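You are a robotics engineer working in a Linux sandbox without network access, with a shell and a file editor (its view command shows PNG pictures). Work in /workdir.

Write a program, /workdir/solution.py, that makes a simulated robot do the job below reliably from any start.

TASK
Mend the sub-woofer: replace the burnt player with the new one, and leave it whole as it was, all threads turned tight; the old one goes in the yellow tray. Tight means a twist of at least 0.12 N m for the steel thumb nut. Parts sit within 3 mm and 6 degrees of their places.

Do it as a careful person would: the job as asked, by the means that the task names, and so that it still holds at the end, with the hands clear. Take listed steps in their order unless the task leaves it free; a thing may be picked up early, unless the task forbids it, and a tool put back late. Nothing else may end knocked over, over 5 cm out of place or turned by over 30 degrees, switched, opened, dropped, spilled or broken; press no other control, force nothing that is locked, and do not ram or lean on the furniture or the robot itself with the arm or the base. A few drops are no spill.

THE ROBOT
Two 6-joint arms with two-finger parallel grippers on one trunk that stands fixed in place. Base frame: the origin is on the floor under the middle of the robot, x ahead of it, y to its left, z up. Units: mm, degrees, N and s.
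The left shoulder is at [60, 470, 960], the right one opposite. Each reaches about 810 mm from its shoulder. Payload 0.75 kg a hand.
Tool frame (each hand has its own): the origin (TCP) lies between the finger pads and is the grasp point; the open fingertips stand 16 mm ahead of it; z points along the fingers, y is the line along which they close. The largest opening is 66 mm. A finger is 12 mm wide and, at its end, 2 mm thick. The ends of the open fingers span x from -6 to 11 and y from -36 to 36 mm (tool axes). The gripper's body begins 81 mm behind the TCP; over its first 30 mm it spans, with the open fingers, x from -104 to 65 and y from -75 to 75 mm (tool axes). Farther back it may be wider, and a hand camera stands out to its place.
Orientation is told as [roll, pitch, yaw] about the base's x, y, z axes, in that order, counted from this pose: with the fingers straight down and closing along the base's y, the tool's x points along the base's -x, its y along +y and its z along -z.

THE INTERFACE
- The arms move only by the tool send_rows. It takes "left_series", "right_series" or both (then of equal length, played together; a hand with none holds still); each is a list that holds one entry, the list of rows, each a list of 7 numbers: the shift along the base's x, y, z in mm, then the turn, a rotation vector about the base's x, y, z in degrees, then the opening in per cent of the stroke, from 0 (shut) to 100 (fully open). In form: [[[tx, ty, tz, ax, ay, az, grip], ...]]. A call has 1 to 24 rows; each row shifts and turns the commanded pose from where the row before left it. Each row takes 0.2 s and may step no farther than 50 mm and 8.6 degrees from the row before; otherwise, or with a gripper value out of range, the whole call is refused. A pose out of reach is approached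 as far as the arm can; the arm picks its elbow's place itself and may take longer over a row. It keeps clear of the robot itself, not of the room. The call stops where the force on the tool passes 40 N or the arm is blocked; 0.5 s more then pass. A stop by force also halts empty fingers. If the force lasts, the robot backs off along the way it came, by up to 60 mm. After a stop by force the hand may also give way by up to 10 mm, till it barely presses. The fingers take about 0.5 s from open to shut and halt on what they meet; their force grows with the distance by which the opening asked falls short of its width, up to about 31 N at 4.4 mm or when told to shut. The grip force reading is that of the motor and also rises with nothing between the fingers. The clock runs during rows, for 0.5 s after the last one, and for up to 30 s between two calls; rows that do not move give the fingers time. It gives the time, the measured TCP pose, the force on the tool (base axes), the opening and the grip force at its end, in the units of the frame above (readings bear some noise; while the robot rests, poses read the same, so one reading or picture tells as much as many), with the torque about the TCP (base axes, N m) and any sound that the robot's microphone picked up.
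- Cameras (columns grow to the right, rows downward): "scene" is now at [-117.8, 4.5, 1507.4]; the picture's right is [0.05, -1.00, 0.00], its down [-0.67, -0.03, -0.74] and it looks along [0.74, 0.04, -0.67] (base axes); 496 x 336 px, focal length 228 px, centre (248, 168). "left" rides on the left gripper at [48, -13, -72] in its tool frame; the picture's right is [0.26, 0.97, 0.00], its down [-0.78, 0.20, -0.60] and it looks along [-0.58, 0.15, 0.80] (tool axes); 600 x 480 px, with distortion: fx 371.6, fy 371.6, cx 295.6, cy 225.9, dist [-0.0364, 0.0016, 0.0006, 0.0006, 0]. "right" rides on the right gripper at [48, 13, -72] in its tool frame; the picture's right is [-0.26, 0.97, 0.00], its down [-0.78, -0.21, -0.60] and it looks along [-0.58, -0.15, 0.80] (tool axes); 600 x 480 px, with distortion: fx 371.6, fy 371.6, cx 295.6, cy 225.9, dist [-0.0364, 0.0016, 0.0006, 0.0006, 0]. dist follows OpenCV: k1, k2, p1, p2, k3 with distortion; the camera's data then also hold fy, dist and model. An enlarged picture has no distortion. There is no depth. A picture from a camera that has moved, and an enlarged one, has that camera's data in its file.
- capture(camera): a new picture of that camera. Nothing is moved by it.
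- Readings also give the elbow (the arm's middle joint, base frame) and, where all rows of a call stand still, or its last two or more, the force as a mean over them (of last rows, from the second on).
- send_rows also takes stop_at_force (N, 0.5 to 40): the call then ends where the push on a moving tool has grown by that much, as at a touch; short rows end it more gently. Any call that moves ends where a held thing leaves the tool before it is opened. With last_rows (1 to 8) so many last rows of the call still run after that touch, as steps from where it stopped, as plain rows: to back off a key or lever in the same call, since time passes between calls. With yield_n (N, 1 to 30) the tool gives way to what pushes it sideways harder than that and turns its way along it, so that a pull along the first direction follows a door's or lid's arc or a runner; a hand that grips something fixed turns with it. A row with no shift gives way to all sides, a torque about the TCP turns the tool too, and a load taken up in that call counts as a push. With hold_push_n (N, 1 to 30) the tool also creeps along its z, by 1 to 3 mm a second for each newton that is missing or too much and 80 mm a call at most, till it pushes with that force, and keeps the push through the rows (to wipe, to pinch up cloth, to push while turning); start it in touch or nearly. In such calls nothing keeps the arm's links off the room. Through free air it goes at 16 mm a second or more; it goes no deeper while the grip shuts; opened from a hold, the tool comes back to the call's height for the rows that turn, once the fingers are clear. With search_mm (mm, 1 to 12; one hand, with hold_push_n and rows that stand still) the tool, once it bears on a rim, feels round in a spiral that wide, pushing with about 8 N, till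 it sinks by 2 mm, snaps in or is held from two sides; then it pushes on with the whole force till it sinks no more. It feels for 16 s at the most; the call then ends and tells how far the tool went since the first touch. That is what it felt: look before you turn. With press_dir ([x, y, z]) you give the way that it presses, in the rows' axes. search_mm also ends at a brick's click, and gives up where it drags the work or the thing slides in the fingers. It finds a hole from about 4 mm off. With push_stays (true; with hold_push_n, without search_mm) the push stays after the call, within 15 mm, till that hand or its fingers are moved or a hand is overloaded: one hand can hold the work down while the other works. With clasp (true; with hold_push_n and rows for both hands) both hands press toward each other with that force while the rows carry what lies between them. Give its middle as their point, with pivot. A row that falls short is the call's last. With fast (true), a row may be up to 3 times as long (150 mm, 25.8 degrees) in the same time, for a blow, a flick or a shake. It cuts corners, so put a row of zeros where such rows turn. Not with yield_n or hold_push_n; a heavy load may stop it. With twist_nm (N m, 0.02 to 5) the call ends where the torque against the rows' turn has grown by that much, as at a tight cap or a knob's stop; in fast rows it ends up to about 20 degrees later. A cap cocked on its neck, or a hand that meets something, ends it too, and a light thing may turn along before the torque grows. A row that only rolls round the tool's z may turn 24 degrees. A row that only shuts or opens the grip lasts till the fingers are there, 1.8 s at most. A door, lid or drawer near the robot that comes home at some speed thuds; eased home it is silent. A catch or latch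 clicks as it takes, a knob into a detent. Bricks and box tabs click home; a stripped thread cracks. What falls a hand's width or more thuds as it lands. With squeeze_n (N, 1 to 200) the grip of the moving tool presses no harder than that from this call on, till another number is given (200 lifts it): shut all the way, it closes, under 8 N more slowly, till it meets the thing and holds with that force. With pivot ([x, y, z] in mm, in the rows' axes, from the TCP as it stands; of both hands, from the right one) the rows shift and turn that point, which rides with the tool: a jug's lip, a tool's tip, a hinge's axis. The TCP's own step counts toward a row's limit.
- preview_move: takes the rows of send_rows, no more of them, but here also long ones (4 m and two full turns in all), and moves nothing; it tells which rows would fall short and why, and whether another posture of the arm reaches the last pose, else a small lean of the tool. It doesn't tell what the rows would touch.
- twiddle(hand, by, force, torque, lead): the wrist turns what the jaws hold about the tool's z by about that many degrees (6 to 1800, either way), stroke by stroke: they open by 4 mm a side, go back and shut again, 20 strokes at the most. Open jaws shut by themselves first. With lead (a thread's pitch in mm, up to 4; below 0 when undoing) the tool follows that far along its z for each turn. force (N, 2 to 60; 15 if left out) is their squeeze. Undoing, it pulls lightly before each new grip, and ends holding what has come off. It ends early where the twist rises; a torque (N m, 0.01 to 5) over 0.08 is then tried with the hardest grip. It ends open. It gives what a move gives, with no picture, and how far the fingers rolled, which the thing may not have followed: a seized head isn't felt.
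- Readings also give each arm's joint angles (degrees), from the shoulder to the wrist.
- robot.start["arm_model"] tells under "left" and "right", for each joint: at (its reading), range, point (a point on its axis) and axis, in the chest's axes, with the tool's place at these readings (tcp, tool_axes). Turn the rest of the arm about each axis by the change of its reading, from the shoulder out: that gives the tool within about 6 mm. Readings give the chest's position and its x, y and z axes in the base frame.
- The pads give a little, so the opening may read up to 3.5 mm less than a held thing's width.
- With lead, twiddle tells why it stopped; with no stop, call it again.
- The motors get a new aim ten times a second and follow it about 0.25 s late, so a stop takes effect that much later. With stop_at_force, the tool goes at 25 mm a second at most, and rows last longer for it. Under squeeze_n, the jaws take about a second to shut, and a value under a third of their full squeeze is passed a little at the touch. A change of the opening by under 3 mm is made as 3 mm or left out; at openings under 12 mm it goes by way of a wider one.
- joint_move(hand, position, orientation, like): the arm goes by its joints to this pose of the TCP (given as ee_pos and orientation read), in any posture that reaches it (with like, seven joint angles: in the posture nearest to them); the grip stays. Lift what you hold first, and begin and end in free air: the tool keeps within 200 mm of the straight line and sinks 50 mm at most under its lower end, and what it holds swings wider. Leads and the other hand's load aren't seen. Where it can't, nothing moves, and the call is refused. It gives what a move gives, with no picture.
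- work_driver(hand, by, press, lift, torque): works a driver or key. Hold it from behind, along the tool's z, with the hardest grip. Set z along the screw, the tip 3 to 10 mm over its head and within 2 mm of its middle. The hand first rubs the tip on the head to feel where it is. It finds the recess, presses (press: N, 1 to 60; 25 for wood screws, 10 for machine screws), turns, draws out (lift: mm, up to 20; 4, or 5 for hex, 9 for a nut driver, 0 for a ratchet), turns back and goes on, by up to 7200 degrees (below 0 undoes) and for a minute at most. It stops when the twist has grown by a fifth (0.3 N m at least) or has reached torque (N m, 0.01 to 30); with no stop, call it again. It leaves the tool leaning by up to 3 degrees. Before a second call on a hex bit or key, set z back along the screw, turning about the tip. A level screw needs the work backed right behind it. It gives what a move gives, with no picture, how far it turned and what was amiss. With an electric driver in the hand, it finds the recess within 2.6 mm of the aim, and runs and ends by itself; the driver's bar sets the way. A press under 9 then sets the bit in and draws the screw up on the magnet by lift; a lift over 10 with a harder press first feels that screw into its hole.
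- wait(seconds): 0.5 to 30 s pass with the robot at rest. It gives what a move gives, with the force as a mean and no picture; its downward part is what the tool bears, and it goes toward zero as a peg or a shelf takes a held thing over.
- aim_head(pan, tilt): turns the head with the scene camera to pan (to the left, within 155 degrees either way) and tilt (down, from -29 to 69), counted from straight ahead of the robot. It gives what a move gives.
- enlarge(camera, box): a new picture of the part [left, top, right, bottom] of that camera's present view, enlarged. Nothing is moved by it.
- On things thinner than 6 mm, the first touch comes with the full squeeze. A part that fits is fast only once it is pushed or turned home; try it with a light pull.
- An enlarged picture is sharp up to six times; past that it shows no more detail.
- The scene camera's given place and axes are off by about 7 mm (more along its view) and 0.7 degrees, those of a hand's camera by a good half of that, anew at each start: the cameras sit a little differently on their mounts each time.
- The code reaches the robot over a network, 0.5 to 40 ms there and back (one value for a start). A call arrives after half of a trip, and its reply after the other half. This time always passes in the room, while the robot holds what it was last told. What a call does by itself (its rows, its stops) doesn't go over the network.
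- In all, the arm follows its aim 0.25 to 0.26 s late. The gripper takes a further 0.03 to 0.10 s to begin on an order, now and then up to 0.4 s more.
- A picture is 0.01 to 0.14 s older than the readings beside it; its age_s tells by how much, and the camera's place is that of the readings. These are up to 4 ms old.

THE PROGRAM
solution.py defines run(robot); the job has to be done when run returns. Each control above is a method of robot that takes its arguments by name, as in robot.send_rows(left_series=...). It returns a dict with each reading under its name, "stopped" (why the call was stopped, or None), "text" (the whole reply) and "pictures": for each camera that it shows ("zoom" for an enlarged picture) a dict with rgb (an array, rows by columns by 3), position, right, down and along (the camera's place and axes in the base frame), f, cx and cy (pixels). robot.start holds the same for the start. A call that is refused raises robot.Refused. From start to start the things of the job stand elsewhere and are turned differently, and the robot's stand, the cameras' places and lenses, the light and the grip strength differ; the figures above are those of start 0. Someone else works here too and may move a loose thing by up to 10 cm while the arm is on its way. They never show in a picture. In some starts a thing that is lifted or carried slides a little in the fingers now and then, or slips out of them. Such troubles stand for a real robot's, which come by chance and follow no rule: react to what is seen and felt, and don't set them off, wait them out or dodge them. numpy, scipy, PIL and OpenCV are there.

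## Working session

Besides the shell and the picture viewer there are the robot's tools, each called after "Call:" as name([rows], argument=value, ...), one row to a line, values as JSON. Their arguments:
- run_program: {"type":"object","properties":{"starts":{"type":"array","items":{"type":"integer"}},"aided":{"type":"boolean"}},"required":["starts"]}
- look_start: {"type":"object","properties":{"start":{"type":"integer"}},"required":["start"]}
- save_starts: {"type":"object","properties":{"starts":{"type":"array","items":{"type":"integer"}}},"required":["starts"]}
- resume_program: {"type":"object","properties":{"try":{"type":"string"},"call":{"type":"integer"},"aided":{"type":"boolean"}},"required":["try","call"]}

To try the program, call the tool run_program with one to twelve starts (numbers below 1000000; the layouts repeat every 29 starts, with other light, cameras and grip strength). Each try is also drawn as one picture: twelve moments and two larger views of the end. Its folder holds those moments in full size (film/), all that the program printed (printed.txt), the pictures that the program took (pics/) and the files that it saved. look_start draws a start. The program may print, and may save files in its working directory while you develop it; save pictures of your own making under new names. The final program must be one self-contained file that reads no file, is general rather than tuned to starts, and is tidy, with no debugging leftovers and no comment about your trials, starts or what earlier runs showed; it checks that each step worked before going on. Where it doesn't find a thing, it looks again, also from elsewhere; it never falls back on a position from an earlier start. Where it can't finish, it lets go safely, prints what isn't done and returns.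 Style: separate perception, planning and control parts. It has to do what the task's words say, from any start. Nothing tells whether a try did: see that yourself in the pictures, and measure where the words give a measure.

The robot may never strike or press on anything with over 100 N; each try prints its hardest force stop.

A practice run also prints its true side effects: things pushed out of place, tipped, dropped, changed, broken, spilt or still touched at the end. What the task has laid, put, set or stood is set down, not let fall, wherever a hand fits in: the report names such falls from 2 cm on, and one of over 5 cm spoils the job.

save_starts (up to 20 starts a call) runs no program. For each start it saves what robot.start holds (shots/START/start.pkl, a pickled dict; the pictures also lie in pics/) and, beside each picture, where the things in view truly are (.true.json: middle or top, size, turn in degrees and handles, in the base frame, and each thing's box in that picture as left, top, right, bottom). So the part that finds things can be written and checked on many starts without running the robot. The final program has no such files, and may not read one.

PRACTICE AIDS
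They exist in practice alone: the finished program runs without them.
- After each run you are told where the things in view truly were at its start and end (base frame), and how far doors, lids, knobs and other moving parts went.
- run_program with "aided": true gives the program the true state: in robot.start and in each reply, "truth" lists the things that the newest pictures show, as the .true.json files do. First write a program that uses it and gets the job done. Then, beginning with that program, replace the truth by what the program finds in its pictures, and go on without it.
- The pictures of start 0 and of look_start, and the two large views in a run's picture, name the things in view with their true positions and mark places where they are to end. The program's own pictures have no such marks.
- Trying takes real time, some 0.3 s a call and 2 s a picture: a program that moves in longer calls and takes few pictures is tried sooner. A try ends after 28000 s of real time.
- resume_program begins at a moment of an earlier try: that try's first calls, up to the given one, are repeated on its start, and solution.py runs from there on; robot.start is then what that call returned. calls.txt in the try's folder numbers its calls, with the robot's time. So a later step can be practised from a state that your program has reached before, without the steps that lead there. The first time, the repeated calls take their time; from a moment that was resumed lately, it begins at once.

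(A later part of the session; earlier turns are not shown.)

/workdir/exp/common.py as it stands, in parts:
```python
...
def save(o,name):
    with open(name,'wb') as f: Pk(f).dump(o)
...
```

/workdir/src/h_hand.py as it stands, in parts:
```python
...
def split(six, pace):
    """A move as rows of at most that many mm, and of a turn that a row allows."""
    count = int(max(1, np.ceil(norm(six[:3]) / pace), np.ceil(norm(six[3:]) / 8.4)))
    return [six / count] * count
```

```bash
cd /workdir && cat src/i_eyes.py
```

```text
# ======================================================================================
# Looking: taking pictures from the right places, and keeping the beliefs up to date
# ======================================================================================

TABLE_GUESS = 740.
FOUND, SURE = .42, .6  # the least scores at which a thing counts as seen, and as found where it wasn't expected


class Eyes:
    def __init__(self, robot, bench, hands, calibration):
        self.robot, self.bench, self.hands, self.calibration = robot, bench, hands, calibration
        self.scene_fix = np.eye(4)  # brings the scene camera into line with the hands

    # ---- pictures

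    def zoomed(self, camera, view, points):
        """An enlarged picture of these points (camera frame), if they are in the camera's view."""
        pixels, size = view.project(points), (view.width, view.height)
        low, high = np.clip(pixels.min(0), 0, size), np.clip(pixels.max(0), 0, size)
        if (high - low).min() < 20:
            return view
        return View(self.robot.enlarge(camera=camera, box=[int(value) for value in (*low, *high)])["pictures"]["zoom"])

    def scene(self, centre, reach):
        view = View(self.robot.capture(camera="scene")["pictures"]["scene"])
        corners = centre + grid((-1, 1), (-1, 1), (0, 1)) * np.r_[np.broadcast_to(reach, 2), 40]
        view = self.zoomed("scene", view, apply(inv(self.scene_fix @ view.read), corners))
        view.pose = self.scene_fix @ view.read
        return view

    def through(self, hand, of_load=False):
        view, mount = View(self.robot.capture(camera=hand.side)["pictures"][hand.side]), self.calibration.mount(hand.side)
        view.pose = hand.pose @ mount
        view.screens.append((finger_shape(hand.opening, .7), inv(mount)))
        if hand.load and not of_load:
            view.screens.append((hand.load.shape, inv(mount) @ hand.load.local))
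        return view

    def look_at(self, hand, target, distance, roll=0., lean=0.):
        tool = viewpoint(hand.arm, hand.told_mount, target, distance, roll, lean)
        while apply(tool, TIP * UP)[2] < self.bench.table + CRUISE + 10:
            distance += 10
            tool = viewpoint(hand.arm, hand.told_mount, target, distance, roll, lean)
        hand.grip = 100.
        hand.travel(tool)
        return self.through(hand)

    def views_around(self, centre):
        """Views for a search, nearest first, each with the middle and the radius of what it covers."""
        for hand in self.hands.values():
            hand.retire()
        centre = np.r_[centre[:2], self.bench.table]
        tiles = sorted(grid((330, 560), np.arange(-460, 461, 230), [centre[2]]), key=lambda tile: norm(tile - centre))
        for tile in [centre] + tiles:
            yield self.scene(tile, 170), tile, 135
        for tile in [centre] + tiles[:6]:
            for hand in sorted(self.hands.values(), key=lambda hand: norm(tile - hand.arm.shoulder)):
                if 330 < norm(tile - hand.arm.shoulder) < 800 and not hand.load:
                    view = self.look_at(hand, tile, 340)
                    hand.retire()
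                    yield view, tile, 150

    # ---- the sub-woofer

    def spot_woofer(self, view, centre, radius, rise):
        shape = self.bench.assembly()
        score, T = best_standing(view, shape, overhead_guesses(view, shape, centre, radius, range(0, 360, 4)), rise)
        return level(T) if score > FOUND - .07 else None

    def survey(self):
        """Finds the things of the job, gauges both arms against the sub-woofer and maps the table."""
        for hand in self.hands.values():
            hand.restate_aim()
            hand.retire()
        for pan in (0, 35, -35):
            self.robot.aim_head(pan=pan, tilt=52)
            middle = apply(spin(pan), (460, 0, TABLE_GUESS))
            wide = self.scene(middle, (280, 600))
            box = self.spot_woofer(wide, middle, 400, 3)
            if box is not None:
                box = self.spot_woofer(self.scene(apply(box, DECK * UP), 150), box[:3, 3], 40, 5)
            if box is not None:
                break
        else:
            raise Mishap("the sub-woofer was not found")
        self.calibration.state[-4:] = *box[:3, 3], heading(box)
        for hand in sorted(self.hands.values(), key=lambda hand: norm(box[:3, 3] - hand.arm.shoulder)):
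            self.gauge(hand)
        self.scene_fix = self.calibration.box() @ inv(box) @ self.scene_fix
        wide.pose = self.scene_fix @ wide.read
        middle[2] = self.bench.table
        for part in (self.bench.tray, self.bench.new):
            self.seek(part, part.pose[:3, 3] if self.spot(wide, part, middle, 400) else middle)
        self.bench.ground = ground_map(wide, self.bench.resting(), self.bench.table)

    def gauge(self, hand):
        """Learns where the camera sits from the fingers, then the arm's errors from several views."""
        stations = (280, 0, 0), (230, 55, 5), (230, -55, 5), (190, 0, 25), (170, 0, 0)
        best = 0.
        for station in stations:
            self.look_at(hand, apply(self.calibration.box(), PANEL_TOP * UP), *station)
            views, shapes = [], []
            for opening in (36, Hand.STROKE):
                hand.set_grip(opening)
                views.insert(0, View(self.robot.capture(camera=hand.side)["pictures"][hand.side]))
                shapes.insert(0, finger_shape(hand.opening))
            score, seen = fit_fingers(views, shapes, inv(hand.told_mount))
            if score > best:
                best, self.calibration.mounts[hand.side] = score, inv(seen)
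            if best > .6:
                break
        for station in stations:
            self.sight(hand, self.look_at(hand, apply(self.calibration.box(), PANEL_TOP * UP), *station), 0)
        hand.retire()

    def sight(self, hand, view=None, doubt=1.5):
        """Measures the sub-woofer from a hand's camera. It may have slid by `doubt` mm, or been moved."""
        whole, shape, calibration = view or self.through(hand), self.bench.assembly(), self.calibration
        view = whole.behind(part for part in self.bench.parts if part.carrier is self.bench.woofer and not part.seated)
        frame = inv(calibration.mount(hand.side))

        def best_fit(reach):
            expected = inv(view.pose) @ calibration.box()
            starts = [expected] + (swivel_guesses(view, shape, expected, reach) if reach else [])
            return max((refine(view, shape, expected, frame, (20, 20, 20, 6, 6, 6) if not doubt else (8, 8, 3, 1, 1, 4), start)
                        for start in starts), key=lambda fit: fit.merit)

        fit = best_fit(0)
        if fit.merit < .62 or not doubt:
            fit = best_fit(70)
        if fit.merit < FOUND:
            box = self.spot_woofer(view, calibration.box()[:3, 3], 140, 2)
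            if box is not None:
                calibration.move_box(box)
                fit = best_fit(20)
        if fit.merit < FOUND:
            raise Lost(self.bench.woofer)
        sighting = hand.side, hand.read, hand.joints, fit, frame
        calibration.doubt_box(doubt, doubt / 2)
        if calibration.surprise(*sighting) > 6:
            calibration.doubt_box(15, 6)
        calibration.learn(*sighting)
        whole.pose = hand.pose @ calibration.mount(hand.side)
        return whole

    def inspect(self, hand):
        """Measures the sub-woofer from where all of it is in view."""
        self.sight(hand, self.look_at(hand, apply(self.calibration.box(), PANEL_TOP * UP), 210))

    # ---- loose parts

    def accept(self, view, part, guesses, rise, lean=.7, least=FOUND):
        """Takes the best of the guesses for the part's place, if the picture bears it out.
        Less will do where it is just as believed, so that a part may be half hidden."""
        others = [other.pose[:3, 3] for other in self.bench.resting(part) if other.width == part.width]
        guesses = [guess for guess in guesses if all(norm(guess[:3, 3] - other) > 14 for other in others)]
        score, T = best_standing(view, part.shape, guesses, rise, lean)
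        unmoved = T is not None and part.pose is not None and norm(gap(T, part.pose)[:6 if part.period else 3]) < 4
        if score < least - .12 * unmoved:
            return False
        T = level(T) @ slope(T) if part in self.bench.flat else level(T)
        if part.pose is not None and part.period < 360:
            change = heading(T) - heading(part.pose)
            T = T @ spin((wrap(change, part.period) if part.period else 0) - change)
        aboard = T[2, 3] > self.bench.table + DECK - 10 and part is not self.bench.panel
        part.place(T, self.bench.woofer if aboard else None)
        return True

    def spot(self, view, part, centre, radius):
        """Looks for a part that stands within the radius of the centre and at its level, or that lies as before."""
        guesses = overhead_guesses(view, part.shape, centre, radius, np.arange(0, part.period or 1, 5))
        if part.pose is not None:
            guesses.append(level(pose(part.pose[:3, :3], np.r_[part.pose[:2, 3], centre[2]])))
        if part not in self.bench.flat:
            return self.accept(view, part, guesses, .3)
        return self.accept(view, part, guesses + guesses_near(view, part.shape, part.pose), 1, 2, (FOUND + SURE) / 2)

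    def search(self, view, part, centre, radius):
        """Looks for a part at every level over a place of the table, and for a flat one also askew."""
        if part not in self.bench.flat:
            return any(self.spot(view, part, centre + floor * UP, radius) for floor in self.bench.floors(part))
        centres = [centre + height * UP for height in (0, 28, 55, DECK + 2, DECK + 25)]
        return self.accept(view, part, askew_guesses(view, part.shape, centres, radius, np.arange(0, part.period, 5)), 10, 8, SURE)

    def confirm(self, hand, part):
        """Measures a thing from close by, where it is believed to be."""
        view = self.through(hand)
        if self.bench.woofer in (part, part.carrier):
            view = self.sight(hand, view).behind(player for player in (self.bench.old, self.bench.new) if player.seated)
        if not (part is self.bench.woofer or part.seated or self.accept(view, part, guesses_near(view, part.shape, part.pose), 2)):
            raise Lost(part)

    def locate(self, hand, part):
        """Looks for a part from well above the place where it was last seen."""
        place = self.bench.footing(part)
        if not self.spot(self.look_at(hand, place + part.height * UP, 200 + part.half[0]), part, place, 120):
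            raise Lost(part)

    def review(self, near):
        """Has the scene camera check the loose things that someone may have moved to or from a place."""
        for part in (self.bench.tray, self.bench.new):
            place = self.bench.footing(part)
            if part.carrier is None and norm(place - near) < 300 and not self.spot(self.scene(place, 170), part, place, 120):
                self.seek(part, place)

    def find_again(self, part):
        """Looks for a thing that has gone: first from over its last place, then everywhere."""
        bench, place = self.bench, part.pose[:3, 3]
        hand = min(self.hands.values(), key=lambda hand: norm(hand.pose[:3, 3] - place))
        if hand.load:
            return self.seek(part, place)
        if part is not bench.panel and norm(bench.off_seat(part)[:2]) < 30 and self.in_seat(hand, part):
            return
        centre = np.r_[place[:2], bench.table]
        views = (self.look_at(hand, centre + 50 * UP, 230 + part.half[0], *station) for station in ((0, 0), (60, 10), (-60, 10)))
        if not any(self.search(view, part, centre, 120) for view in views):
            self.seek(part, place)
        off = bench.off_seat(part)
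        if norm(off[:2]) < 12 and (not part.period or part is bench.panel and off[2] < 6):
            bench.seat(part, THREAD_LENGTH * (part in bench.nuts))

    def in_seat(self, hand, part):
        """Finds the sub-woofer anew, and tells whether the part is in its seat there."""
        bench, place = self.bench, part.pose
        try:
            view = self.sight(hand, self.look_at(hand, np.r_[place[:2, 3], bench.table + DECK], 190))
        except Lost:
            self.seek(bench.woofer, place[:3, 3])
            return True
        if part is bench.woofer:
            return True
        if not part.seated:
            bench.seat(part, THREAD_LENGTH * (part in bench.nuts))
        score, T = best_standing(view, part.shape, [part.pose])
        if score < FOUND - .1 or norm(gap(T, part.pose)[:3]) > 3:
            part.place(place)
        return part.seated

    def seek(self, part, near):
        """Searches the whole table for a thing."""
        for view, centre, radius in self.views_around(near):
            if part is self.bench.woofer:
                box = self.spot_woofer(view, centre, radius + 100, 2)
                if box is not None:
                    return self.calibration.move_box(box)
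            elif self.search(view, part, centre, radius):
                return
        raise Mishap(f"the {part.name} was not found")

    def check_load(self, hand, part, held, standing=False):
        """How a part sits between the fingers. One view tells little of its depth, but while the
        part is still standing its height is known, and later it can only have slid downward."""
        view, camera = self.through(hand, of_load=True), inv(self.calibration.mount(hand.side))
        pads = shift(1.5, 0, TIP - 4)
        if standing:
            spread, starts = (2.5, .6, .15, .4, .6, 1.5), grid((0, -3, 3), [0], [0], [0])
        elif part is self.bench.panel:
            spread, starts = (1, .3, 2, 2, 5, 4), grid([0], (0, 3), (0, -5, 5), (0, -3, 3, -6, 6))
        elif part.period:
            spread, starts = (2, .3, 2, 1, 5, 1.5), grid((0, -3, 3), (0, 3, 6), (0, -5, 5), [0])
        else:
            spread, starts = (.3, .2, 1, .2, .4, 1), grid([0], (0, 2.5, 5), [0], [0])
        starts = [camera @ pads @ motion((x, 0, z, 0, swing, roll)) @ inv(pads) @ held for x, z, swing, roll in starts]
        fit = max((refine(view, part.shape, camera @ held, camera @ pads, spread, start) for start in starts),
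                  key=lambda fit: fit.merit)
        return inv(camera) @ fit.T if fit.merit > .37 else held
```

```bash
cd /workdir && cat /tmp/sim2d.py; cat tools/show2.py; grep -n "CRUISE\b" src/*.py | head -3; sed -n '/^def route/,/^def /p' src/*.py
```

```text
import numpy as np
def sim(L,c,vx,tilt,h,mu,zeta):
    # arrays over cases; SI units. body: rectangle L x 32, COM 22 above its foot; cabinet y<.075, z<.113
    n=len(c); k2=(L*.325)**2; y=c.copy(); z=h+.022+np.abs(np.sin(tilt))*L/2; th=tilt.copy(); vy=vx.copy(); vz=np.zeros(n); w=np.zeros(n)
    dt=1e-4; K=4e4; D=2*zeta*np.sqrt(K); E,H=.075,.113
    def push(py,pz,ny,nz,pen):
        ry,rz=py-y,pz-z; uy,uz=vy-w*rz,vz+w*ry; un=uy*ny+uz*nz; ut=-uy*nz+uz*ny
        f=np.where(pen>0,np.maximum(K*pen-D*un,0),0); t=-mu*f*np.tanh(ut/.01)
        fy,fz=f*ny-t*nz,f*nz+t*ny; return np.array([fy,fz,ry*fz-rz*fy])
    for i in range(12000):
        F=np.zeros((3,n)); C,S=np.cos(th),np.sin(th)
        for a in(-.5,.5):
            for b in(-.022,.010):
                py=y+C*a*L-S*b; pz=z+S*a*L+C*b
                F+=push(py,pz,0,1,-pz); ins=(py<E)&(pz<H); top=(H-pz)<(E-py)
                F+=push(py,pz,1.*~top,1.*top,np.where(ins,np.minimum(H-pz,E-py),0))
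        u=C*(E-y)+S*(H-z); v=-S*(E-y)+C*(H-z); p=np.array([v+.022,.010-v,u+L/2,L/2-u]); j=p.argmin(0)
        nu=np.choose(j,[0,0,1,-1]); nv=np.choose(j,[1,-1,0,0]); F+=push(E+0*y,H+0*y,C*nu-S*nv,S*nu+C*nv,p.min(0))
        vy+=F[0]*dt; vz+=(F[1]-9.81)*dt; w+=F[2]/k2*dt; y+=vy*dt; z+=vz*dt; th+=w*dt
    return -np.degrees(th)
cs=np.arange(60,171,10)/1e3; cases=[(L,vx,t,h,mu,ze) for mu,ze in((.5,.5),(1,.5)) for L,vx,t,h in((.15,.22,0,.185),(.15,-.22,0,.185),(.15,.05,0,.185),(.15,.22,0,.165),(.15,.22,20,.17),(.21,.22,0,.185),(.21,-.22,0,.185),(.21,.05,0,.185),(.21,.22,0,.165),(.21,.22,15,.17))]
A=np.repeat(np.array(cases),len(cs),0); r=sim(A[:,0],np.tile(cs,len(cases)),A[:,1],np.radians(A[:,2]),A[:,3],A[:,4],A[:,5]).reshape(len(cases),-1)
print(' '*34,' '.join('%4d'%(c*1e3) for c in cs))
for c,x in zip(cases,r): print('%-34s'%(c,),' '.join('%4d'%v for v in x))
exec(open('/workdir/tools/v.py').read())
# show2.py run:call ... : pictures with fits from several runs
C={}; S=[]
for a in sys.argv[1:]:
    r,n=a.split(':'); C.setdefault(r,None); C[r]=C[r] or loadn(r); S.append([l for l in C[r] if l['n']<=int(n)][-1])
mont([shown(l) for l in S],min(len(S),3 if len(S)!=4 else 2),sc=.7 if len(S)>2 else 1,labels=[a[4:] for a in sys.argv[1:]])
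src/g_plan.py:5:CRUISE = 180.  # the height over the table that fingers and loads keep on their way
src/g_plan.py:149:        raised[..., 2, 3] = np.minimum(tools[..., 2, 3] + 100, relief.table + CRUISE + 2 * TIP)
src/g_plan.py:245:        return [box @ shift(*far[:2, 3], CRUISE)] if crosses else []
def route(arm, start, goal, height):
    """Tool poses that lead up to the height, across, and down to the goal, a row apart."""
    def describe(tool):
        lean = turn(-arm.bearing(tool[:3, 3]) * UP) @ np.cross(-UP, tool[:3, 2])
        return np.r_[tool[:3, 3], unit(lean) * (180 - tilt(tool)), arm.roll(tool)]

    def build(state):
        return pose(turn(arm.bearing(state[:3]) * UP) @ turn(state[3:6]) @ turn(state[6] * UP) @ FINGERS_DOWN, state[:3])

    corners = np.array([describe(start)] * 2 + [describe(goal)] * 2)
    corners[1:3, 2] = np.maximum(corners[1:3, 2], height)
    poses = []
    for here, there, pace in zip(corners, corners[1:], (20, 44, 20)):
        change = there - here
        swing = 10 * max(norm(gap(build(here + change * (share + .1)), build(here + change * share))[3:]) for share in (0, .45, .9))
        count = int(np.ceil(max(norm(change[:3]) / pace, swing / 8) - .01))
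        poses += [within_reach(arm, build(here + change * (k + 1) / count)) for k in range(count)]
        poses += poses[-1:]
    return poses


class Leg:
    """One pick and place: which arm takes the part, as standing how, by which grasp, to where."""

    def __init__(self, side, stance, grasp, makeshift, target, last):
        self.side, self.stance, self.grasp, self.makeshift = side, stance, grasp, makeshift
        self.target, self.last = target, last


class Planner:
    def __init__(self, bench, arms):
        self.bench, self.arms = bench, arms
        self.sides = list(arms)
        self.worker = None  # the arm that takes the sub-woofer apart
        self.booked = {}  # the parking place of each part
        self.shunned = []  # tool poses at which a grasp has failed

    def costs(self, part, poses, choice, relief, spare=0.):
        """What it costs to hold a part at each pose, by arm and grasp; infinite where it can't be."""
        holds, makeshift = choice
        tools = np.asarray(poses).reshape(-1, 1, 4, 4) @ holds
        raised = tools.copy()
        raised[..., 2, 3] = np.minimum(tools[..., 2, 3] + 100, relief.table + CRUISE + 2 * TIP)
        alike = [np.abs(tools - tool)[..., :3, :] < (.1, .1, .1, 8) for tool in self.shunned]
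        failures = sum(same.all((-1, -2)) + .6 * same[..., 3].all(-1) for same in alike)
        costs = np.full((len(tools), len(self.arms), len(holds)), np.inf)
        for index, arm in enumerate(self.arms.values()):
            roll, slack = np.abs(arm.roll(tools)), arm.slack(shift(z=part.depth + 15) @ tools)
            near = np.linalg.norm((arm.wrist(tools) - arm.shoulder)[..., :2], axis=-1)
            fine = (slack > LEAST_SLACK + spare) & (roll < 135 - spare) & (near > 215 + spare)
            fine &= tools[..., 0, 3] - 80 * tools[..., 0, 2] > STAND_FRONT + spare
            fine &= np.abs(arm.bend(raised) - 65) < 45 - min(spare, 0) / 2
            if fine.any():
                fine[fine] = relief.clears(arm, tools[fine], part.gape, 10 + spare)
            price = makeshift + (roll / 30) ** 2 + np.maximum(EASY_SLACK - slack, 0) + 50 * failures
            costs[:, index] = np.where(fine, price, np.inf)
        return costs

    def stances(self, part):
        """Turns of a part that don't matter, or that the closing fingers will give it, and their costs."""
        if part.seated:
            return [(np.eye(4), 0)]
        if not part.period:
            return [(spin(angle), 25 * bool(angle) + abs(angle) / 3) for angle in range(-90, 90, 15)]
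        if not part.plumb:
            middle = shift(z=part.height * 2 / 3)
            return [(middle @ spin(swing) @ pose(turn((rock, 0, 0))) @ inv(middle), 8 * abs(rock) + 5 * abs(swing))
                    for rock, swing in grid((0, -8, 8, -16, 16, -24, 24), (0, -15, 15))]
        return [(np.eye(4), 0)]

    def booked_relief(self, part):
        return Relief(self.bench, part, [(other.shape, T) for other, T in self.booked.items() if other is not part])

    def free_spots(self, part, headings, margin, pitch=15):
        """The poses on the bare table where a part has room, also from the places booked for others.
        The clamp frame has its rest in the open cabinet as well."""
        relief = self.booked_relief(part)
        places = grid(np.arange(*MAP_X, pitch), np.arange(*MAP_Y, pitch), [self.bench.table])
        places = places[relief.top(places, margin) == 0]
        poses = np.array([shift(*place) @ spin(angle) for place in places for angle in headings]).reshape(-1, 4, 4)
        poses = poses[relief.has_room(part, poses, margin)]
        if part is self.bench.frame and not self.bench.panel.seated:
            return np.r_[poses, self.bench.woofer.pose @ FRAME_RESTS]
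        return poses

    def choice(self, part, relief):
        """The grasps worth weighing for a part; the last is the one by which a hand holds it, if one does."""
        choices = [grasps(part, LEANS)]
        if part.held:
            choices.append(([part.leg.grasp], [part.leg.makeshift]))
        elif part is self.bench.frame and not part.seated:
            more = grasps(part, LEANS, (0, -12, 12, -24, 24, -36, 36, -50, 50), (0, -8, 8, -16, 16))
            best = self.taking_costs(part, [part.pose], more, relief).min((0, 1)).argsort()[:12]
            choices.append([column[best] for column in more])
        return [np.concatenate(column) for column in zip(*choices)]

    def eased_costs(self, *question):
        return np.minimum(self.costs(*question), self.costs(*question, -6) + 60)

    def taking_costs(self, part, *question):
        """The loose clamp frame may lie among the parts on the deck; it is best taken where there is room to spare."""
        costs = self.eased_costs(part, *question)
        if part is self.bench.frame and not part.seated:
            costs += 150 * np.isinf(self.costs(part, *question, 10))
        return costs

    def leg(self, part, goals, prices=0.):
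        """The first leg of the cheapest way to one of the goals, if need be by way of the table."""
        relief, goals = Relief(self.bench, part), np.reshape(goals, (-1, 4, 4))
        holds, makeshift = choice = self.choice(part, relief)
        turns, turn_costs = map(np.array, zip(*self.stances(part)))
        take = self.taking_costs(part, part.pose @ turns, choice, relief) + turn_costs[:, None, None]
        direct = self.eased_costs(part, goals, choice, relief) + np.reshape(prices, (-1, 1, 1))
        if part.plumb:
            take[..., (makeshift > 0) & part.seated] = np.inf
            direct[..., (makeshift > 0) & any(norm(self.bench.off_seat(part, goal)[:3]) < 10 for goal in goals[:1])] = np.inf
        if part.held:
            take[:] = np.inf
            take[0, self.sides.index(part.leg.side), -1] = 0
        put, targets = direct, goals
        for bearable, margin, spare, pitch in ((120, 25, 8, 25), (500, 13, 0, 15)):
            if len(goals) and (take.min(0) + put.min(0)).min() > bearable:
                spots = self.free_spots(part, range(0, 360, 20 if part.period else 45), margin, pitch)
                stop, targets = self.costs(part, spots, choice, relief, spare), np.r_[goals, spots]
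                for _ in range(2):
                    put = np.r_[direct, stop + (stop + put.min(0)).min((1, 2), keepdims=True) + 80]
        total = take.min(0) + put.min(0, initial=np.inf)
        if not np.isfinite(total.min()):
            raise NoRoom(f"no way was found to move the {part.name}")
        arm, grasp = np.unravel_index(total.argmin(), total.shape)
        stance, target = take[:, arm, grasp].argmin(), put[:, arm, grasp].argmin()
        return Leg(self.sides[arm], turns[stance], holds[grasp], makeshift[grasp], targets[target], target < len(goals))

    def turning_places(self, part, target):
        """The wide face panel goes straight over the cabinet's edge, and is turned only above the table."""
        box = self.bench.woofer.pose
        near, far = sorted((inv(box) @ T for T in (part.pose, target)), key=lambda T: norm(T[:2, 3]))
        crosses = part is self.bench.panel and norm(near[:2, 3]) < 30 and abs(heading(far)) > 25
        return [box @ shift(*far[:2, 3], CRUISE)] if crosses else []

    def deepened(self, arm, part, hold):
        """A grasp that goes past the underside of the thin clamp frame, as far as there is room."""
        if part is not self.bench.frame:
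            return hold
        holds = np.array([hold @ shift(z=depth) for depth in (4.5, 2, 0)])
        free = Relief(self.bench, part).clears(arm, shift(z=-3) @ part.pose @ holds[:-1], part.gape, 4)
        return holds[np.argmax([*free, True])]

    def book(self, part, cramped=True):
        """Books a place on the table for a seated part, near its seat and well clear of other things."""
        relief = self.booked_relief(part)
        seat = self.bench.woofer.pose @ part.seat
        tools = shift(z=part.depth + 15) @ seat @ grasps(part)[0]
        usable = np.array([(arm.slack(tools) > LEAST_SLACK) & (abs(arm.roll(tools)) < 125) & (side == self.worker)
                           for side, arm in self.arms.items()])
        for margin, spare, pitch in ((26, 12, 15), (20, 8, 15), (13, 2, 10), (10, -2, 7.5))[:4 if cramped else 2]:
            spots = self.free_spots(part, heading(seat) + np.arange(-120, 121, 2 * pitch), margin, pitch)
            if part is self.bench.panel and margin >= 20:  # no leaning hand could fetch it if it were pushed away
                spots = spots[self.arms[self.worker].slack(spots @ grasps(part)[0][0]) > 120]
            costs = np.where(usable, self.costs(part, spots, grasps(part), relief, spare), np.inf).min((1, 2))
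            costs += [norm(gap(spot, seat)) / 5 + max(STAND_FRONT + 80 - apply(spot, part.hold)[0], 0) / 2 for spot in spots]
            if np.isfinite(costs).any():
                self.booked[part] = spots[costs.argmin()]
                return self.booked[part]
        raise NoRoom(f"there is no room on the table for the {part.name}")

    def slide_is_free(self, goals, margin):
        woofer, relief = self.bench.woofer, Relief(self.bench, self.bench.woofer)
        free = relief.has_room(woofer, goals, margin)
        for share in (.3, .6):
            free &= relief.has_room(woofer, share * goals + (1 - share) * woofer.pose, 0)
        return free

    def working_place(self, wanted):
        """The nearest place for the sub-woofer where the arm with more room reaches every part
        upright and with the slack wanted, and that leaves room for the face panel."""
        bench, box = self.bench, self.bench.woofer.pose
        if self.worker is None:
            spots = self.free_spots(bench.frame, (0, 90), 30) @ grasps(bench.frame)[0][0]
            self.worker = max(self.arms, key=lambda side: np.sum(self.arms[side].slack(spots) > 30))
        tools = np.array([shift(z=part.depth + 15) @ part.seat @ grasps(part)[0][0]
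                          for part in (bench.panel, bench.frame, *bench.knobs, *bench.nuts)])
        steps = sorted(grid(np.arange(-200, 201, 5), np.arange(-200, 201, 5)), key=norm)
        places = np.array([shift(*step) @ box for step in steps])
        slack = self.arms[self.worker].slack(places[:, None] @ tools).min(1)
        if slack[0] > max(wanted - 15, LEAST_SLACK + 4):
            places = places[:1]
        else:
            places = places[np.abs(slack - wanted) < 3]
            places = places[self.slide_is_free(places, 18)]
        for place in places[:25:8]:
            with bench.woofer.supposed_at(place), suppress(NoRoom):
                self.book(bench.panel, cramped=wanted < 2 * LEAST_SLACK)
                self.booked[bench.woofer] = place
                return place
        raise NoRoom("the sub-woofer can't be brought within reach")

    def slide(self, goal):
        """The arm and the grasp on the port's ring by which to slide the sub-woofer to the goal."""
        woofer, choice = self.bench.woofer, grasps(self.bench.woofer, LEANS)
        costs = (self.costs(woofer, [woofer.pose], choice, Relief(self.bench))
                 + self.costs(woofer, [goal], choice, Relief(self.bench, woofer)))[0]
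        if not np.isfinite(costs.min()):
            raise Mishap("the sub-woofer is out of reach")
        arm, grasp = np.unravel_index(costs.argmin(), costs.shape)
        return self.sides[arm], choice[0][grasp]

    def steadying(self, arm, part, puller):
        """The pose of shut fingers that best keeps the cabinet from tipping while another tool pulls at a part."""
        if part is self.bench.panel:
< truncated lines 244-270 >
...======================
# Control: one hand
# ======================================================================================

STILL = np.zeros(6)


class Hand:
    """The joints are soft and sticky. The tool stops at a repeatable place only if it comes down
    to it the same way each time, and it follows small shifts much better than small turns."""
    STROKE = 66.
    STIFFNESS = np.array([43, 265, 227, 78, 37, 10.])  # of the joints, in N m for a radian
    SAG, DRAG = 5., 12.  # the loads, in N, by which the tool hangs under its aim at rest, and going up
    ROLL_FRICTION = .04  # N m

    def __init__(self, robot, side, calibration):
        self.robot, self.side, self.calibration = robot, side, calibration
        self.arm = calibration.arms[side]
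        self.note(robot.start)
        self.told_mount = inv(self.arm.tool) @ View(robot.start["pictures"][side]).read
        calibration.mounts[side] = self.told_mount
        self.grip, self.load, self.sounds = 100., None, ""
        self.aim = moved(self.read, self.SAG * self.give())  # the pose that the rows have commanded
        self.free_lag = STILL  # how the aim differed from the tool when that last came down in free air
        self.slanted = 0.  # the strain that the aim is set aside for

    # ---- readings

    def note(self, reply):
        angles = reply[self.side + "_orientation"]
        self.read = pose(Rotation.from_euler("xyz", angles, degrees=True).as_matrix() @ FINGERS_DOWN,
                         reply[self.side + "_ee_pos"])
        self.joints = np.array(reply[self.side + "_joint angles"], float)[Kinematics.MOVING]
        self.opening = float(reply[self.side + "_grip_width"])
        self.force = np.array(reply.get(self.side + "_mean force", reply[self.side + "_force"]), float)
        self.twist = -self.read[:3, 2] @ reply[self.side + "_torque"] - self.ROLL_FRICTION  # against a clockwise turn

    @property
    def pose(self):
        return self.calibration.tool(self.side, self.read, self.joints)

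    @property
    def strain(self):
        """How far the aim pulls upward on the tool, in mm."""
        return self.aim[2, 3] - self.read[2, 3] - self.free_lag[2]

    def give(self):
        """How the aim has to leave the tool for each newton of a plumb pull."""
        J = self.arm.jacobian(self.joints)
        return J @ np.degrees(np.degrees(J[2]) / 1000 / self.STIFFNESS)

    def miss(self, goal):
        """The way from the fingertips, or from the foot of their load, to where they are at the goal."""
        point = self.load.local[:3, 3] if self.load else TIP * UP
        return apply(goal, point) - apply(self.pose, point)

    def reading_for(self, goal):
        """What the tool will read when it truly is at the goal."""
        joints = self.joints.copy()
        for waypoint in route(self.arm, self.read, goal, 0)[3::4]:
            joints = self.arm.solve(waypoint, joints)
        read = goal
        for _ in range(3):
            joints = self.arm.solve(within_reach(self.arm, read), joints)
            read = read @ inv(self.calibration.tool(self.side, read, joints)) @ goal
        return within_reach(self.arm, read)

    # ---- moves through free air

    def send(self, steps, grips=None):
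        grips = [self.grip] * len(steps) if grips is None else grips
        rows = [[float(value) for value in step] + [float(grip)] for step, grip in zip(steps, grips)]
        self.grip = grips[-1]
        for first in range(0, len(rows), 24):
            try:
                reply = self.robot.send_rows(**{self.side + "_series": [rows[first:first + 24]]})
            except self.robot.Refused as refusal:
                raise Mishap(f"a move was refused: {refusal}") from refusal
            self.note(reply)
            self.sounds += " ".join(line for line in reply["text"].splitlines() if line.startswith("heard"))
            short = re.search(r"row (\d+).*short by", reply["text"])
            for step in steps[first:first + (int(short[1]) - 1 if short else 24)]:
                self.aim = moved(self.aim, step)
            if reply["stopped"]:
                self.aim, self.free_lag, self.slanted = pose(self.aim[:3, :3], self.read[:3, 3]), STILL, 0.
                if norm(gap(self.aim, self.read)) > 3:
                    self.aim = self.read
            if self.load and self.opening < self.load.width - 6:
                part, self.load = self.load, None
                part.place(part.pose)
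                raise Lost(part)
            if reply["stopped"] or short:
                raise Mishap(reply["stopped"] or "a move fell short")

    def follow(self, aims, pause=1):
        aims = [self.aim] + aims
        self.send([step for here, there in zip(aims, aims[1:]) for step in split(gap(there, here), 48)] + [STILL] * pause)

    def run_up(self, aim):
        """The pose over an aim from which every joint takes up its play on the way down."""
        outward = self.arm.outward(aim[:3, 3])
        return within_reach(self.arm, shift(*(25 * UP - 2 * outward + 3 * np.cross(UP, outward))) @ aim, 2)

    def come_down(self, way, aim):
        self.follow(way + [moved(aim, gap(way[-1], aim) * share) for share in (1, .6, .25, 0)], 2)
        self.free_lag, self.slanted = gap(self.aim, self.read), 0.

    def travel(self, goal, via=()):
        """Goes to a pose by way of others, at a height at which hand and load pass over everything."""
        hanging = TIP
        if self.load:
            hanging = max(TIP, self.pose[2, 3] - apply(self.load.pose, np.concatenate(self.load.shape.corners))[:, 2].min())
        height = self.calibration.box()[2, 3] + CRUISE + hanging + self.read[2, 3] - self.pose[2, 3] + 10
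        change = gap(goal, self.pose)
        if norm(change[:2]) < 8 and norm(change[3:]) < 8:
            height = 0
        aim = self.reading_for(goal)
        stops = [self.aim, *[shift(z=height - T[2, 3]) @ T for T in map(self.reading_for, via)], self.run_up(aim)]
        self.come_down([T for here, there in zip(stops, stops[1:]) for T in route(self.arm, here, there, height)], aim)

    def settle(self, goal, across=.5, along=1.5):
        """Comes down to a nearby goal again and again, with a better aim each time, till it is there.
        The landings scatter, so it gets less choosy as it goes on."""
        wanted = self.reading_for(goal)
        for attempt in range(11):
            miss, twist, leeway = self.miss(goal), gap(wanted, self.read)[3:], .12 * attempt
            askew = attempt < 3 and (norm(twist[:2]) > 1.2 or abs(twist[2]) > .7)
            if attempt and self.force[2] > 7:
                if miss[2] < -3.5:
                    raise Mishap(f"something is in the way of the {self.side} hand")
                goal = shift(z=-miss[2]) @ goal
                miss[2] = (self.force[2] - 5) / 3
            if attempt and not askew and norm(miss[:2]) < across + leeway and abs(miss[2]) < along + leeway:
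                return
            aim = moved(self.aim, gap(wanted, self.read)) if askew else shift(*miss * max(1 - attempt / 6, .4)) @ self.aim
            aim = within_reach(self.arm, aim, 3)
            top = self.run_up(aim)
            self.come_down([moved(self.aim, gap(top, self.aim) / 2), top], aim)
        for _ in range(8):
            if abs(self.miss(goal)[2]) > along + 1:
                self.inch(np.clip(self.miss(goal)[2], -3, 4), goal)

    def glide(self, goal):
        """Goes straight to a nearby place without turning."""
        start = apply(self.pose, TIP * UP)
        for point in np.linspace(start, start + self.miss(goal), int(norm(self.miss(goal)) / 25) + 2)[1:]:
            self.send(split(np.r_[point - apply(self.pose, TIP * UP), 0, 0, 0], 10) + [STILL])

    def rise(self, height):
        strain = self.DRAG * self.give()[2]
        start = moved(self.aim, self.slant(strain) + np.r_[0, 0, max(strain - self.strain, 0), 0, 0, 0])
        self.follow([within_reach(self.arm, shift(z=z) @ start, 3) for z in np.linspace(0, height, int(height / 8) + 2)])

    def withdraw(self):
        """Lets go of what it isn't carrying, and rises clear of the work."""
        if not self.load and self.grip * self.STROKE / 100 < max(self.opening - 2, 1):
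            self.ease()
            self.set_grip(self.opening + 10)
        depth = self.calibration.box()[2, 3] + CRUISE + TIP - self.pose[2, 3]
        if depth > 0:
            self.rise(min(depth, 45))
        self.restate_aim()

    def restate_aim(self):
        """Rows only tell changes, and a stop leaves the commanded pose in doubt; this makes it known."""
        angles = Rotation.from_matrix(self.aim[:3, :3] @ FINGERS_DOWN).as_euler("xyz", degrees=True)
        with suppress(self.robot.Refused):
            self.note(self.robot.joint_move(hand=self.side, position=self.aim[:3, 3].tolist(), orientation=angles.tolist(),
                                            like=np.insert(self.joints, 2, 0).tolist()))

    def retire(self):
        """Goes out of the way of the other arm and of the scene camera."""
        side = np.sign(self.arm.shoulder[1])
        goal = pose(FINGERS_DOWN, self.arm.shoulder + (190, -40 * side, 130))
        if norm(gap(goal, self.pose)[:3]) > 40:
            self.travel(goal)

    # ---- moves in touch

        self.send([STILL], [float(np.clip(100 * opening / self.STROKE, 0, 100))])

    def slant(self, strain):
        """The step aside that makes a plumb force of a strain."""
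        give, change, self.slanted = self.give(), strain - self.slanted, strain
        return change * give / give[2] * (1, 1, 0, 1, 1, 1)

    def ease(self, lift=SAG):
        """Takes back what the hand presses or pulls with. With no lift, it just stays in touch."""
        self.slanted = lift * self.give()[2]
        self.send(split(self.free_lag + lift * self.give() - gap(self.aim, self.read), 8) + [STILL])

    def inch(self, height, toward=None):
        """A short step up or down, steered toward the plumb line through a pose unless that strains the elbow."""
        aside = np.zeros(2) if toward is None else np.clip(.6 * self.miss(toward)[:2], -1, 1)
        outward = self.arm.outward(self.read[:3, 3])[:2]
        push = self.force[:2] @ outward
        if abs(push) > 14:
            aside += outward * (push / 40 - aside @ outward)
        strain = self.strain + height / 2 if abs(self.strain) > 3 or height > 0 else 0
        self.send([np.r_[aside, height, 0, 0, 0] + self.slant(strain), STILL])

    def sink(self, goal, steer_above=0.):
        """Goes down over the goal till it bears lightly, or is 8 mm under it; gives the height left."""
        drag, self.sounds = np.clip(self.force[2], 2, 6), ""
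        for _ in range(30):
            height = -self.miss(goal)[2]
            if self.force[2] > drag + 4 or self.strain < -8 or height < -8:
                break
            self.inch(-4 if height > 6 else -2.5, goal if height > steer_above and self.strain > -3 else None)
        return -self.miss(goal)[2]

    def press(self, force):
        """Presses down with up to that force; tells whether something has snapped home."""
        while self.force[2] < force and norm(self.force) < 35 and self.strain > -60 and "snap" not in self.sounds:
            self.inch(-3 if self.force[2] < 24 else -1.5)
        return "snap" in self.sounds

    def pull(self, height, force, yielding=2.5):
        """Draws straight up with up to that force; tells whether the thing has come free by that height.
        It eases off where more than the thing's own weight has come along by `yielding` mm."""
        start, self.sounds = self.pose, ""
        self.ease()
        while self.force[2] > -force and self.strain < 75:
            self.inch(3, start)
            risen = -self.miss(start)[2]
            if self.force[2] < -11 and "pop" not in self.sounds:
                if risen > yielding:
                    break
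            elif risen >= height:
                return True
        self.ease()
        return "pop" in self.sounds

    def bear_down(self, force):
        """Presses on what the fingertips touch with about that force, or as hard as the arm gets to."""
        with suppress(Mishap):
            for _ in range(10):
                if self.force[2] < force - 2:
                    self.send(split(-min(force - self.force[2], 7) * self.give(), 8) + [STILL] * 2)

    def lift_off(self, goal):
        """Leaves what it bears on till it is as high as the goal; a stretched arm trails far behind its aim."""
        self.ease()
        for _ in range(12):
            if self.miss(goal)[2] > 0:
                self.inch(5, goal)

    def drag(self, goal):
        """Takes what it grips along over the table. Across the arm, the aim has to run far ahead for that."""
        way = unit(self.miss(goal) * (1, 1, 0))
        for _ in range(60):
            miss, across = self.miss(goal) * (1, 1, 0), np.cross(UP, self.arm.outward(self.read[:3, 3]))
            if miss @ way < 3:
                return
            if norm(self.force[:2]) > 28 or norm(gap(self.aim, self.read)[:2]) > 70:
                break
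            step = .4 * (miss - way * (miss @ way)) + way * min(miss @ way, 6)
            step += across * (step @ across) + UP * np.clip((self.SAG + 1) * self.give()[2] - self.strain, -5, 5)
            self.send(split(np.r_[step, gap(goal, self.pose)[3:] * (.3, .3, .6)], 5))
        raise Mishap("what the hand drags is stuck")

    def stroke(self, angle, end, count=1, shares=(.5, .5, 0)):
        """Opens, rolls back by the angle, grips and turns by these shares of it toward the pose `end`.
        Angles run anticlockwise from above. Along the closing line the aim follows the force, not the eye."""
        miss, askew, closing = self.miss(end), gap(end, self.pose)[3:], self.pose[:3, 1]
        outward, push = self.arm.outward(self.read[:3, 3]), self.force * (1, 1, 0) * min(1, 8 / norm(self.force + 1e-6))
        push -= outward * (push @ outward) * (1 - np.sqrt(np.clip(self.arm.slack(self.read) / 150, 0, 1)))
        miss = .5 * (miss - closing * (miss @ closing)) + .07 * push
        fix = np.r_[np.clip(miss, -4, 4), np.clip(.5 * askew, -3, 3) * (norm(askew) > 1.5)]
        roll = np.r_[0, 0, 0, -moved(self.aim, fix)[:3, 2] * angle]
        steps = [share * roll for share in (0, 0, -.5, -.5, 0, *shares)] * count
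        steps[1] = fix
        self.send(steps, ([100 * 28 / self.STROKE] * 4 + [0.] * (1 + len(shares))) * count)

    def wind(self, angle, notable):
        """Rolls clockwise by a small angle; gives the twist that the gripped thing then takes.
        A notable twist is the mean of several readings."""
        self.send([np.r_[0, 0, 0, self.aim[:3, 2] * angle]])
        twists = [self.twist]
        while len(twists) < 6 and np.mean(twists) > notable - .03 / len(twists):
            self.send([STILL])
            twists.append(self.twist)
        return np.mean(twists)


def split(six, pace):
```

```bash
cd /workdir && cat src/d_world.py; sed -n '/^def panel_shape/,/^def /p' src/c_shapes.py
```

```text
# ======================================================================================
# The world as it is believed to be
# ======================================================================================

class Mishap(Exception):
    """A step did not go as expected."""


class NoRoom(Mishap):
    """No place was found for a thing, or no way to get it there."""


class Lost(Mishap):
    """A thing is not where it was believed to be."""

    def __init__(self, part):
        super().__init__(f"the {part.name} is not where it was expected")
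        self.part = part


class Part:
    """A loose thing, where it is, and how it is handled.

    It stands on the table or rides on a carrier: the sub-woofer or a hand. `hold` is the place
    of the fingertips on it, `width` the opening read there, `closings` the headings of the hand.
    It meets its mates `depth` above its `seat`, and if it is `plumb`, only an upright hand gets it on and off."""

    def __init__(self, name, shape, seat=(0, 0, 0), hold=(0, 0, 0), width=0., depth=0.,
                 closings=(0, 180), plumb=True, period=360, clearance=16):
        self.name, self.shape, self.seat = name, shape, shift(*seat)
        self.hold, self.width, self.depth = np.array(hold, float), width, depth
        self.closings, self.plumb = closings, plumb
        self.period = period  # it looks the same after this turn; 0 if it is round
        corners = np.concatenate(shape.corners)
        self.half, self.height = np.abs(corners[:, :2]).max(0), corners[:, 2].max()
        self.gape = min(width + clearance, 66.)
        self.clench = (width - 9.5) * (width > 30)  # gives the full squeeze, yet pinches nothing else if the part slips
        self.carrier, self.local, self.seated = None, None, False
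        self.leg, self.gripped = None, None  # the plan by which it was last taken, and its pose in the tool then

    @property
    def pose(self):
        return self.local if self.carrier is None else self.carrier.pose @ self.local

    @property
    def held(self):
        return self.carrier is not None and not isinstance(self.carrier, Part)

    @property
    def proud(self):
        """How far a seated part still is from being home."""
        return self.local[2, 3] - self.seat[2, 3]

    def place(self, T, carrier=None):
        self.local = T if carrier is None else inv(carrier.pose) @ T
        self.carrier, self.seated = carrier, False


class Woofer(Part):
    """The cabinet. Its place is part of the calibration, as the arms are gauged against it."""

    def __init__(self, calibration):
        super().__init__("sub-woofer", cabinet_shape(), hold=(*PORT, 143.3), width=57.4,
                         closings=range(0, 360, 10))
        self.calibration = calibration

    @property
    def pose(self):
        return self.calibration.box()

    @contextmanager
    def supposed_at(self, T):
        believed = self.calibration.state.copy()
        self.calibration.state[-4:-2] = T[:2, 3]
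        try:
            yield
        finally:
            self.calibration.state = believed


class Bench:
    """All the things of the job."""

    def __init__(self, calibration):
        self.woofer = Woofer(calibration)
        self.knobs = [Part(f"knob {n + 1}", knob_shape(), (*at, 143), (0, 0, 4), 17.1, 11, period=0)
                      for n, at in enumerate(SHAFTS)]
        self.panel = Part("face panel", panel_shape(), (0, 0, DECK), (*PORT, 32.3), 57.4, 15, (90, 270))
        self.nuts = [Part(f"thumb nut {n + 1}", nut_shape(), (*at, 125), (0, 0, 4), 19.4, 11, period=0)
                     for n, at in enumerate(STUDS)]
        self.frame = Part("clamp frame", frame_shape(), (*CRADLE, 119), (0, 0, .8), 36.8, 24, period=180, clearance=8.5)
        self.old, self.new = (Part(name, player_shape(new), (*CRADLE, DECK), (0, 0, 16), 20.9, 4, plumb=False)
                              for name, new in (("burnt player", False), ("new player", True)))
        self.tray = Part("yellow tray", tray_shape(), period=180)
        self.parts = [*self.knobs, self.panel, *self.nuts, self.frame, self.old]
        for part in self.parts:
            self.seat(part)
        self.parts += [self.new, self.tray]
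        self.flat = [self.panel, self.frame]
        self.ground = None  # a map of the table and of what else stands on it

    @property
    def table(self):
        return self.woofer.pose[2, 3]

    def seat(self, part, proud=0.):
        part.carrier, part.local, part.seated = self.woofer, shift(z=proud) @ part.seat, True

    def floors(self, part):
        """The heights over the table at which a part may have come to stand."""
        if part in (self.tray, self.panel) or self.ground is None:
            return [0]
        return [0, PANEL_TOP] if self.panel.seated else [0, DECK, PANEL_TOP - DECK]

    def footing(self, part):
        """A part's place, at the height of what it stands on."""
        x, y, z = part.pose[:3, 3]
        return np.array([x, y, min(self.table + np.array(self.floors(part)), key=lambda floor: abs(floor - z))])

    def on_table(self, part):
        return part.carrier is None and tilt(part.pose) < 8 and part.pose[2, 3] < self.table + 12

    def off_seat(self, part, T=None):
        """The shift and the turn by which a part, or a pose of it, is out of its seat."""
        return gap(part.pose if T is None else T, self.woofer.pose @ part.seat)

    def assembly(self):
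        """The cabinet with the parts that are in their seats, as one shape."""
        shape = Shape(2.).join(self.woofer.shape, (0, 0, 0))
        for part in self.parts:
            if part.seated:
                shape.join(part.shape, part.local[:3, 3])
        return shape

    def resting(self, but=None):
        """The things whose place is known and that no hand holds."""
        return [thing for thing in (self.woofer, *self.parts) if thing is not but and thing.pose is not None
                and (thing.carrier is None or thing.carrier is self.woofer and but is not self.woofer)]


def panel_shape():
    shape = Shape(2.5)
    shape.rect(-105, 105, -75, 75, 32)
    shape.block(-105, 105, -75, 75, -1, 32)
    for y in (12, 5, -2, -9):
        shape.rect(-90, 0, y - 2.5, y, 32, -1)
    shape.rect(-67.5, 7.5, -50.5, -25.5, 32, -1)
    for x, y in SHAFTS:
        shape.circle(x, y, 32, 5, -1)
    shape.circle(*PORT, 40, 29)
    shape.circle(*PORT, 40, 24.9)
    shape.circle(*PORT, 30.1, 21.5, -1)
    shape.post(*PORT, 32, 40, 29)
    shape.bore(*PORT, 30, 40, 24.9)
    shape.paint(GREY, grid((-97, 20, 97), (-65, 20, 65)), 32)
    return shape


def knob_shape():
```

```bash
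cd /workdir && time python3 /tmp/sim2d.py
```

```text
                                     60   70   80   90  100  110  120  130  140  150  160  170
(0.15, 0.22, 0, 0.185, 0.5, 0.5)    180  180  180  180   49   38    0    0    0    0    0    0
(0.15, -0.22, 0, 0.185, 0.5, 0.5)     0    0    0    0  180  180  180  180  180   53   50   39
(0.15, 0.05, 0, 0.185, 0.5, 0.5)    180  180  180  180  180  180   49   38   18    0    0    0
(0.15, 0.22, 0, 0.165, 0.5, 0.5)    180  180  180  180   50   40   30    0    0    0    0    0
(0.15, 0.22, 20, 0.17, 0.5, 0.5)    180  180  180   45   11    0    0    0    0    0    0    0
(0.21, 0.22, 0, 0.185, 0.5, 0.5)    179   50   47   43   40   37   35   33    0    0    0    0
(0.21, -0.22, 0, 0.185, 0.5, 0.5)     0    0    0   54  180  180   52   47   44   41   38   36
(0.21, 0.05, 0, 0.185, 0.5, 0.5)     59  180   56   50   47   43   40   38   35   33    0    0
(0.21, 0.22, 0, 0.165, 0.5, 0.5)    180   53   47   44   41   38   36   34   32    0    0    0
(0.21, 0.22, 15, 0.17, 0.5, 0.5)    180  176   45   41   38   36   33    0    0    0    0    0
(0.15, 0.22, 0, 0.185, 1, 0.5)      180  180  180  180   50   41   33    0    0    0    0    0
(0.15, -0.22, 0, 0.185, 1, 0.5)       0    0    0    0  180  180  180  180  180  180   43   36
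(0.15, 0.05, 0, 0.185, 1, 0.5)      180  180  180  180  180  180   50   41   34    0    0    0
(0.15, 0.22, 0, 0.165, 1, 0.5)      180  180  180  180   50   43   35    0    0    0    0    0
(0.15, 0.22, 20, 0.17, 1, 0.5)      180  180  180   38   20    0    0    0    0    0    0    0
(0.21, 0.22, 0, 0.185, 1, 0.5)      180   52   48   44   41   38   35   33   26   21    0    0
(0.21, -0.22, 0, 0.185, 1, 0.5)       0    0    0  180  180  180   55   48   45   42   39   36
(0.21, 0.05, 0, 0.185, 1, 0.5)      180  180  180   51   48   44   41   38   35   34   25   22
(0.21, 0.22, 0, 0.165, 1, 0.5)      180   57   49   45   41   39   36   34   33   25    0    0
(0.21, 0.22, 15, 0.17, 1, 0.5)      180   49   45   41   38   36   33   23   13    0    0    0
real	0m3.620s
user	0m3.669s
sys	0m0.028s
```

```bash
cd /workdir && python3 - <<'E'
from PIL import Image, ImageDraw
import glob,os
fs=sorted(glob.glob('runs/065_start4022/film/*.png'))
print([os.path.basename(f) for f in fs])
ps=sorted(glob.glob('runs/065_start4022/pics/*.png'),key=lambda f:int(os.path.basename(f).split('_')[0]))
print(len(ps),[os.path.basename(p)[:-4] for p in ps][::6])
E
grep -c . runs/065_start4022/calls.txt; grep -n joint_move runs/065_start4022/calls.txt | tr '\n' ';'; echo;  grep -n joint_move runs/065_start4024/calls.txt | tr '\n' ';'; echo;  grep -n joint_move runs/065_start4016/calls.txt | head -8| tr '\n' ';'
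```

```text
['00_0s.png', '01_69s.png', '02_127s.png', '03_199s.png', '04_398s.png', '05_621s.png', '06_772s.png', '07_1055s.png', '08_1440s.png', '09_1685s.png', '10_1969s.png', '11_2146s.png']
193 ['000_scene', '010_zoom', '025_left', '042_right', '057_zoom', '063_zoom', '180_left', '222_left', '291_left', '323_left', '363_left', '397_left', '424_left', '456_left', '484_scene', '524_left', '554_left', '573_left', '609_left', '653_left', '687_left', '726_left', '769_left', '811_left', '836_left', '878_left', '938_left', '1191_left', '1281_left', '1351_left', '1388_left', '1427_left', '1471_left']
1403
1:1 0.8 s joint_move;3:3 4.8 s joint_move;133:133 191.5 s joint_move;549:549 931.8 s joint_move;550:550 932.6 s joint_move;559:559 952.3 s joint_move;560:560 953.0 s joint_move;566:566 964.0 s joint_move;567:567 964.7 s joint_move;573:573 975.6 s joint_move;574:574 976.3 s joint_move;580:580 987.5 s joint_move;581:581 988.2 s joint_move;588:588 1004.4 s joint_move;589:589 1005.1 s joint_move;594:594 1014.1 s joint_move;595:595 1014.8 s joint_move;
1:1 0.8 s joint_move;3:3 5.5 s joint_move;85:85 134.1 s joint_move;86:86 134.9 s joint_move;171:171 246.0 s joint_move;280:280 393.4 s joint_move;1304:1304 2014.6 s joint_move;1305:1305 2015.3 s joint_move;
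1:1 0.8 s joint_move;3:3 4.9 s joint_move;133:133 191.0 s joint_move;277:277 380.2 s joint_move;289:289 397.9 s joint_move;290:290 398.6 s joint_move;352:352 633.6 s joint_move;353:353 634.4 s joint_move;
```

```bash
cd /workdir && ls runs/065_start4022/pics/*.png | sed 's/.*\///; s/.png//' | sort -n | awk -F_ '$1>560 && $1<700' | tr '\n' ' '; sed -n '535,600p' runs/065_start4022/calls.txt | awk '{printf "%s:%s:%s ",$1,$2,substr($4,1,4)}'
```

```text
564_left 572_left 573_left 584_left 586_left 591_left 605_left 607_left 609_left 616_left 623_left 630_left 638_left 646_left 653_left 662_left 672_left 682_left 683_left 685_left 687_left 696_left 535:915.9:send 536:918.0:send 537:918.9:send 538:919.0:capt 539:919.9:send 540:920.9:send 541:921.8:send 542:922.7:send 543:923.6:send 544:924.6:send 545:925.5:send 546:926.8:send 547:929.7:send 548:931.1:send 549:931.8:join 550:932.6:join 551:936.1:send 552:936.1:capt 553:938.8:send 554:938.8:capt 555:947.0:send 556:947.1:capt 557:949.4:send 558:951.6:send 559:952.3:join 560:953.0:join 561:956.6:send 562:956.6:capt 563:959.0:send 564:961.1:send 565:963.2:send 566:964.0:join 567:964.7:join 568:968.3:send 569:968.3:capt 570:970.6:send 571:972.8:send 572:974.9:send 573:975.6:join 574:976.3:join 575:980.1:send 576:980.1:capt 577:982.5:send 578:984.6:send 579:986.8:send 580:987.5:join 581:988.2:join 582:993.8:send 583:996.5:send 584:996.6:capt 585:999.4:send 586:1001.5:send 587:1003.6:send 588:1004.4:join 589:1005.1:join 590:1008.9:send 591:1008.9:capt 592:1011.2:send 593:1013.4:send 594:1014.1:join 595:1014.8:join 596:1021.2:send 597:1024.1:send 598:1024.1:capt 599:1027.0:send 600:1029.1:send 
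```

```bash
cd /workdir && python3 - <<'E'
from PIL import Image, ImageDraw
ns=[572,584,586,605,607,609,623,638,646,653,662,672]
W=Image.new('RGB',(4*420,3*336))
for i,n in enumerate(ns):
    im=Image.open(f'runs/065_start4022/pics/{n}_left.png').convert('RGB').resize((420,336)); ImageDraw.Draw(im).text((3,3),str(n),fill='red'); W.paste(im,(i%4*420,i//4*336))
W.save('view/a.jpg',quality=88)
E
```

```text
(no output)
```

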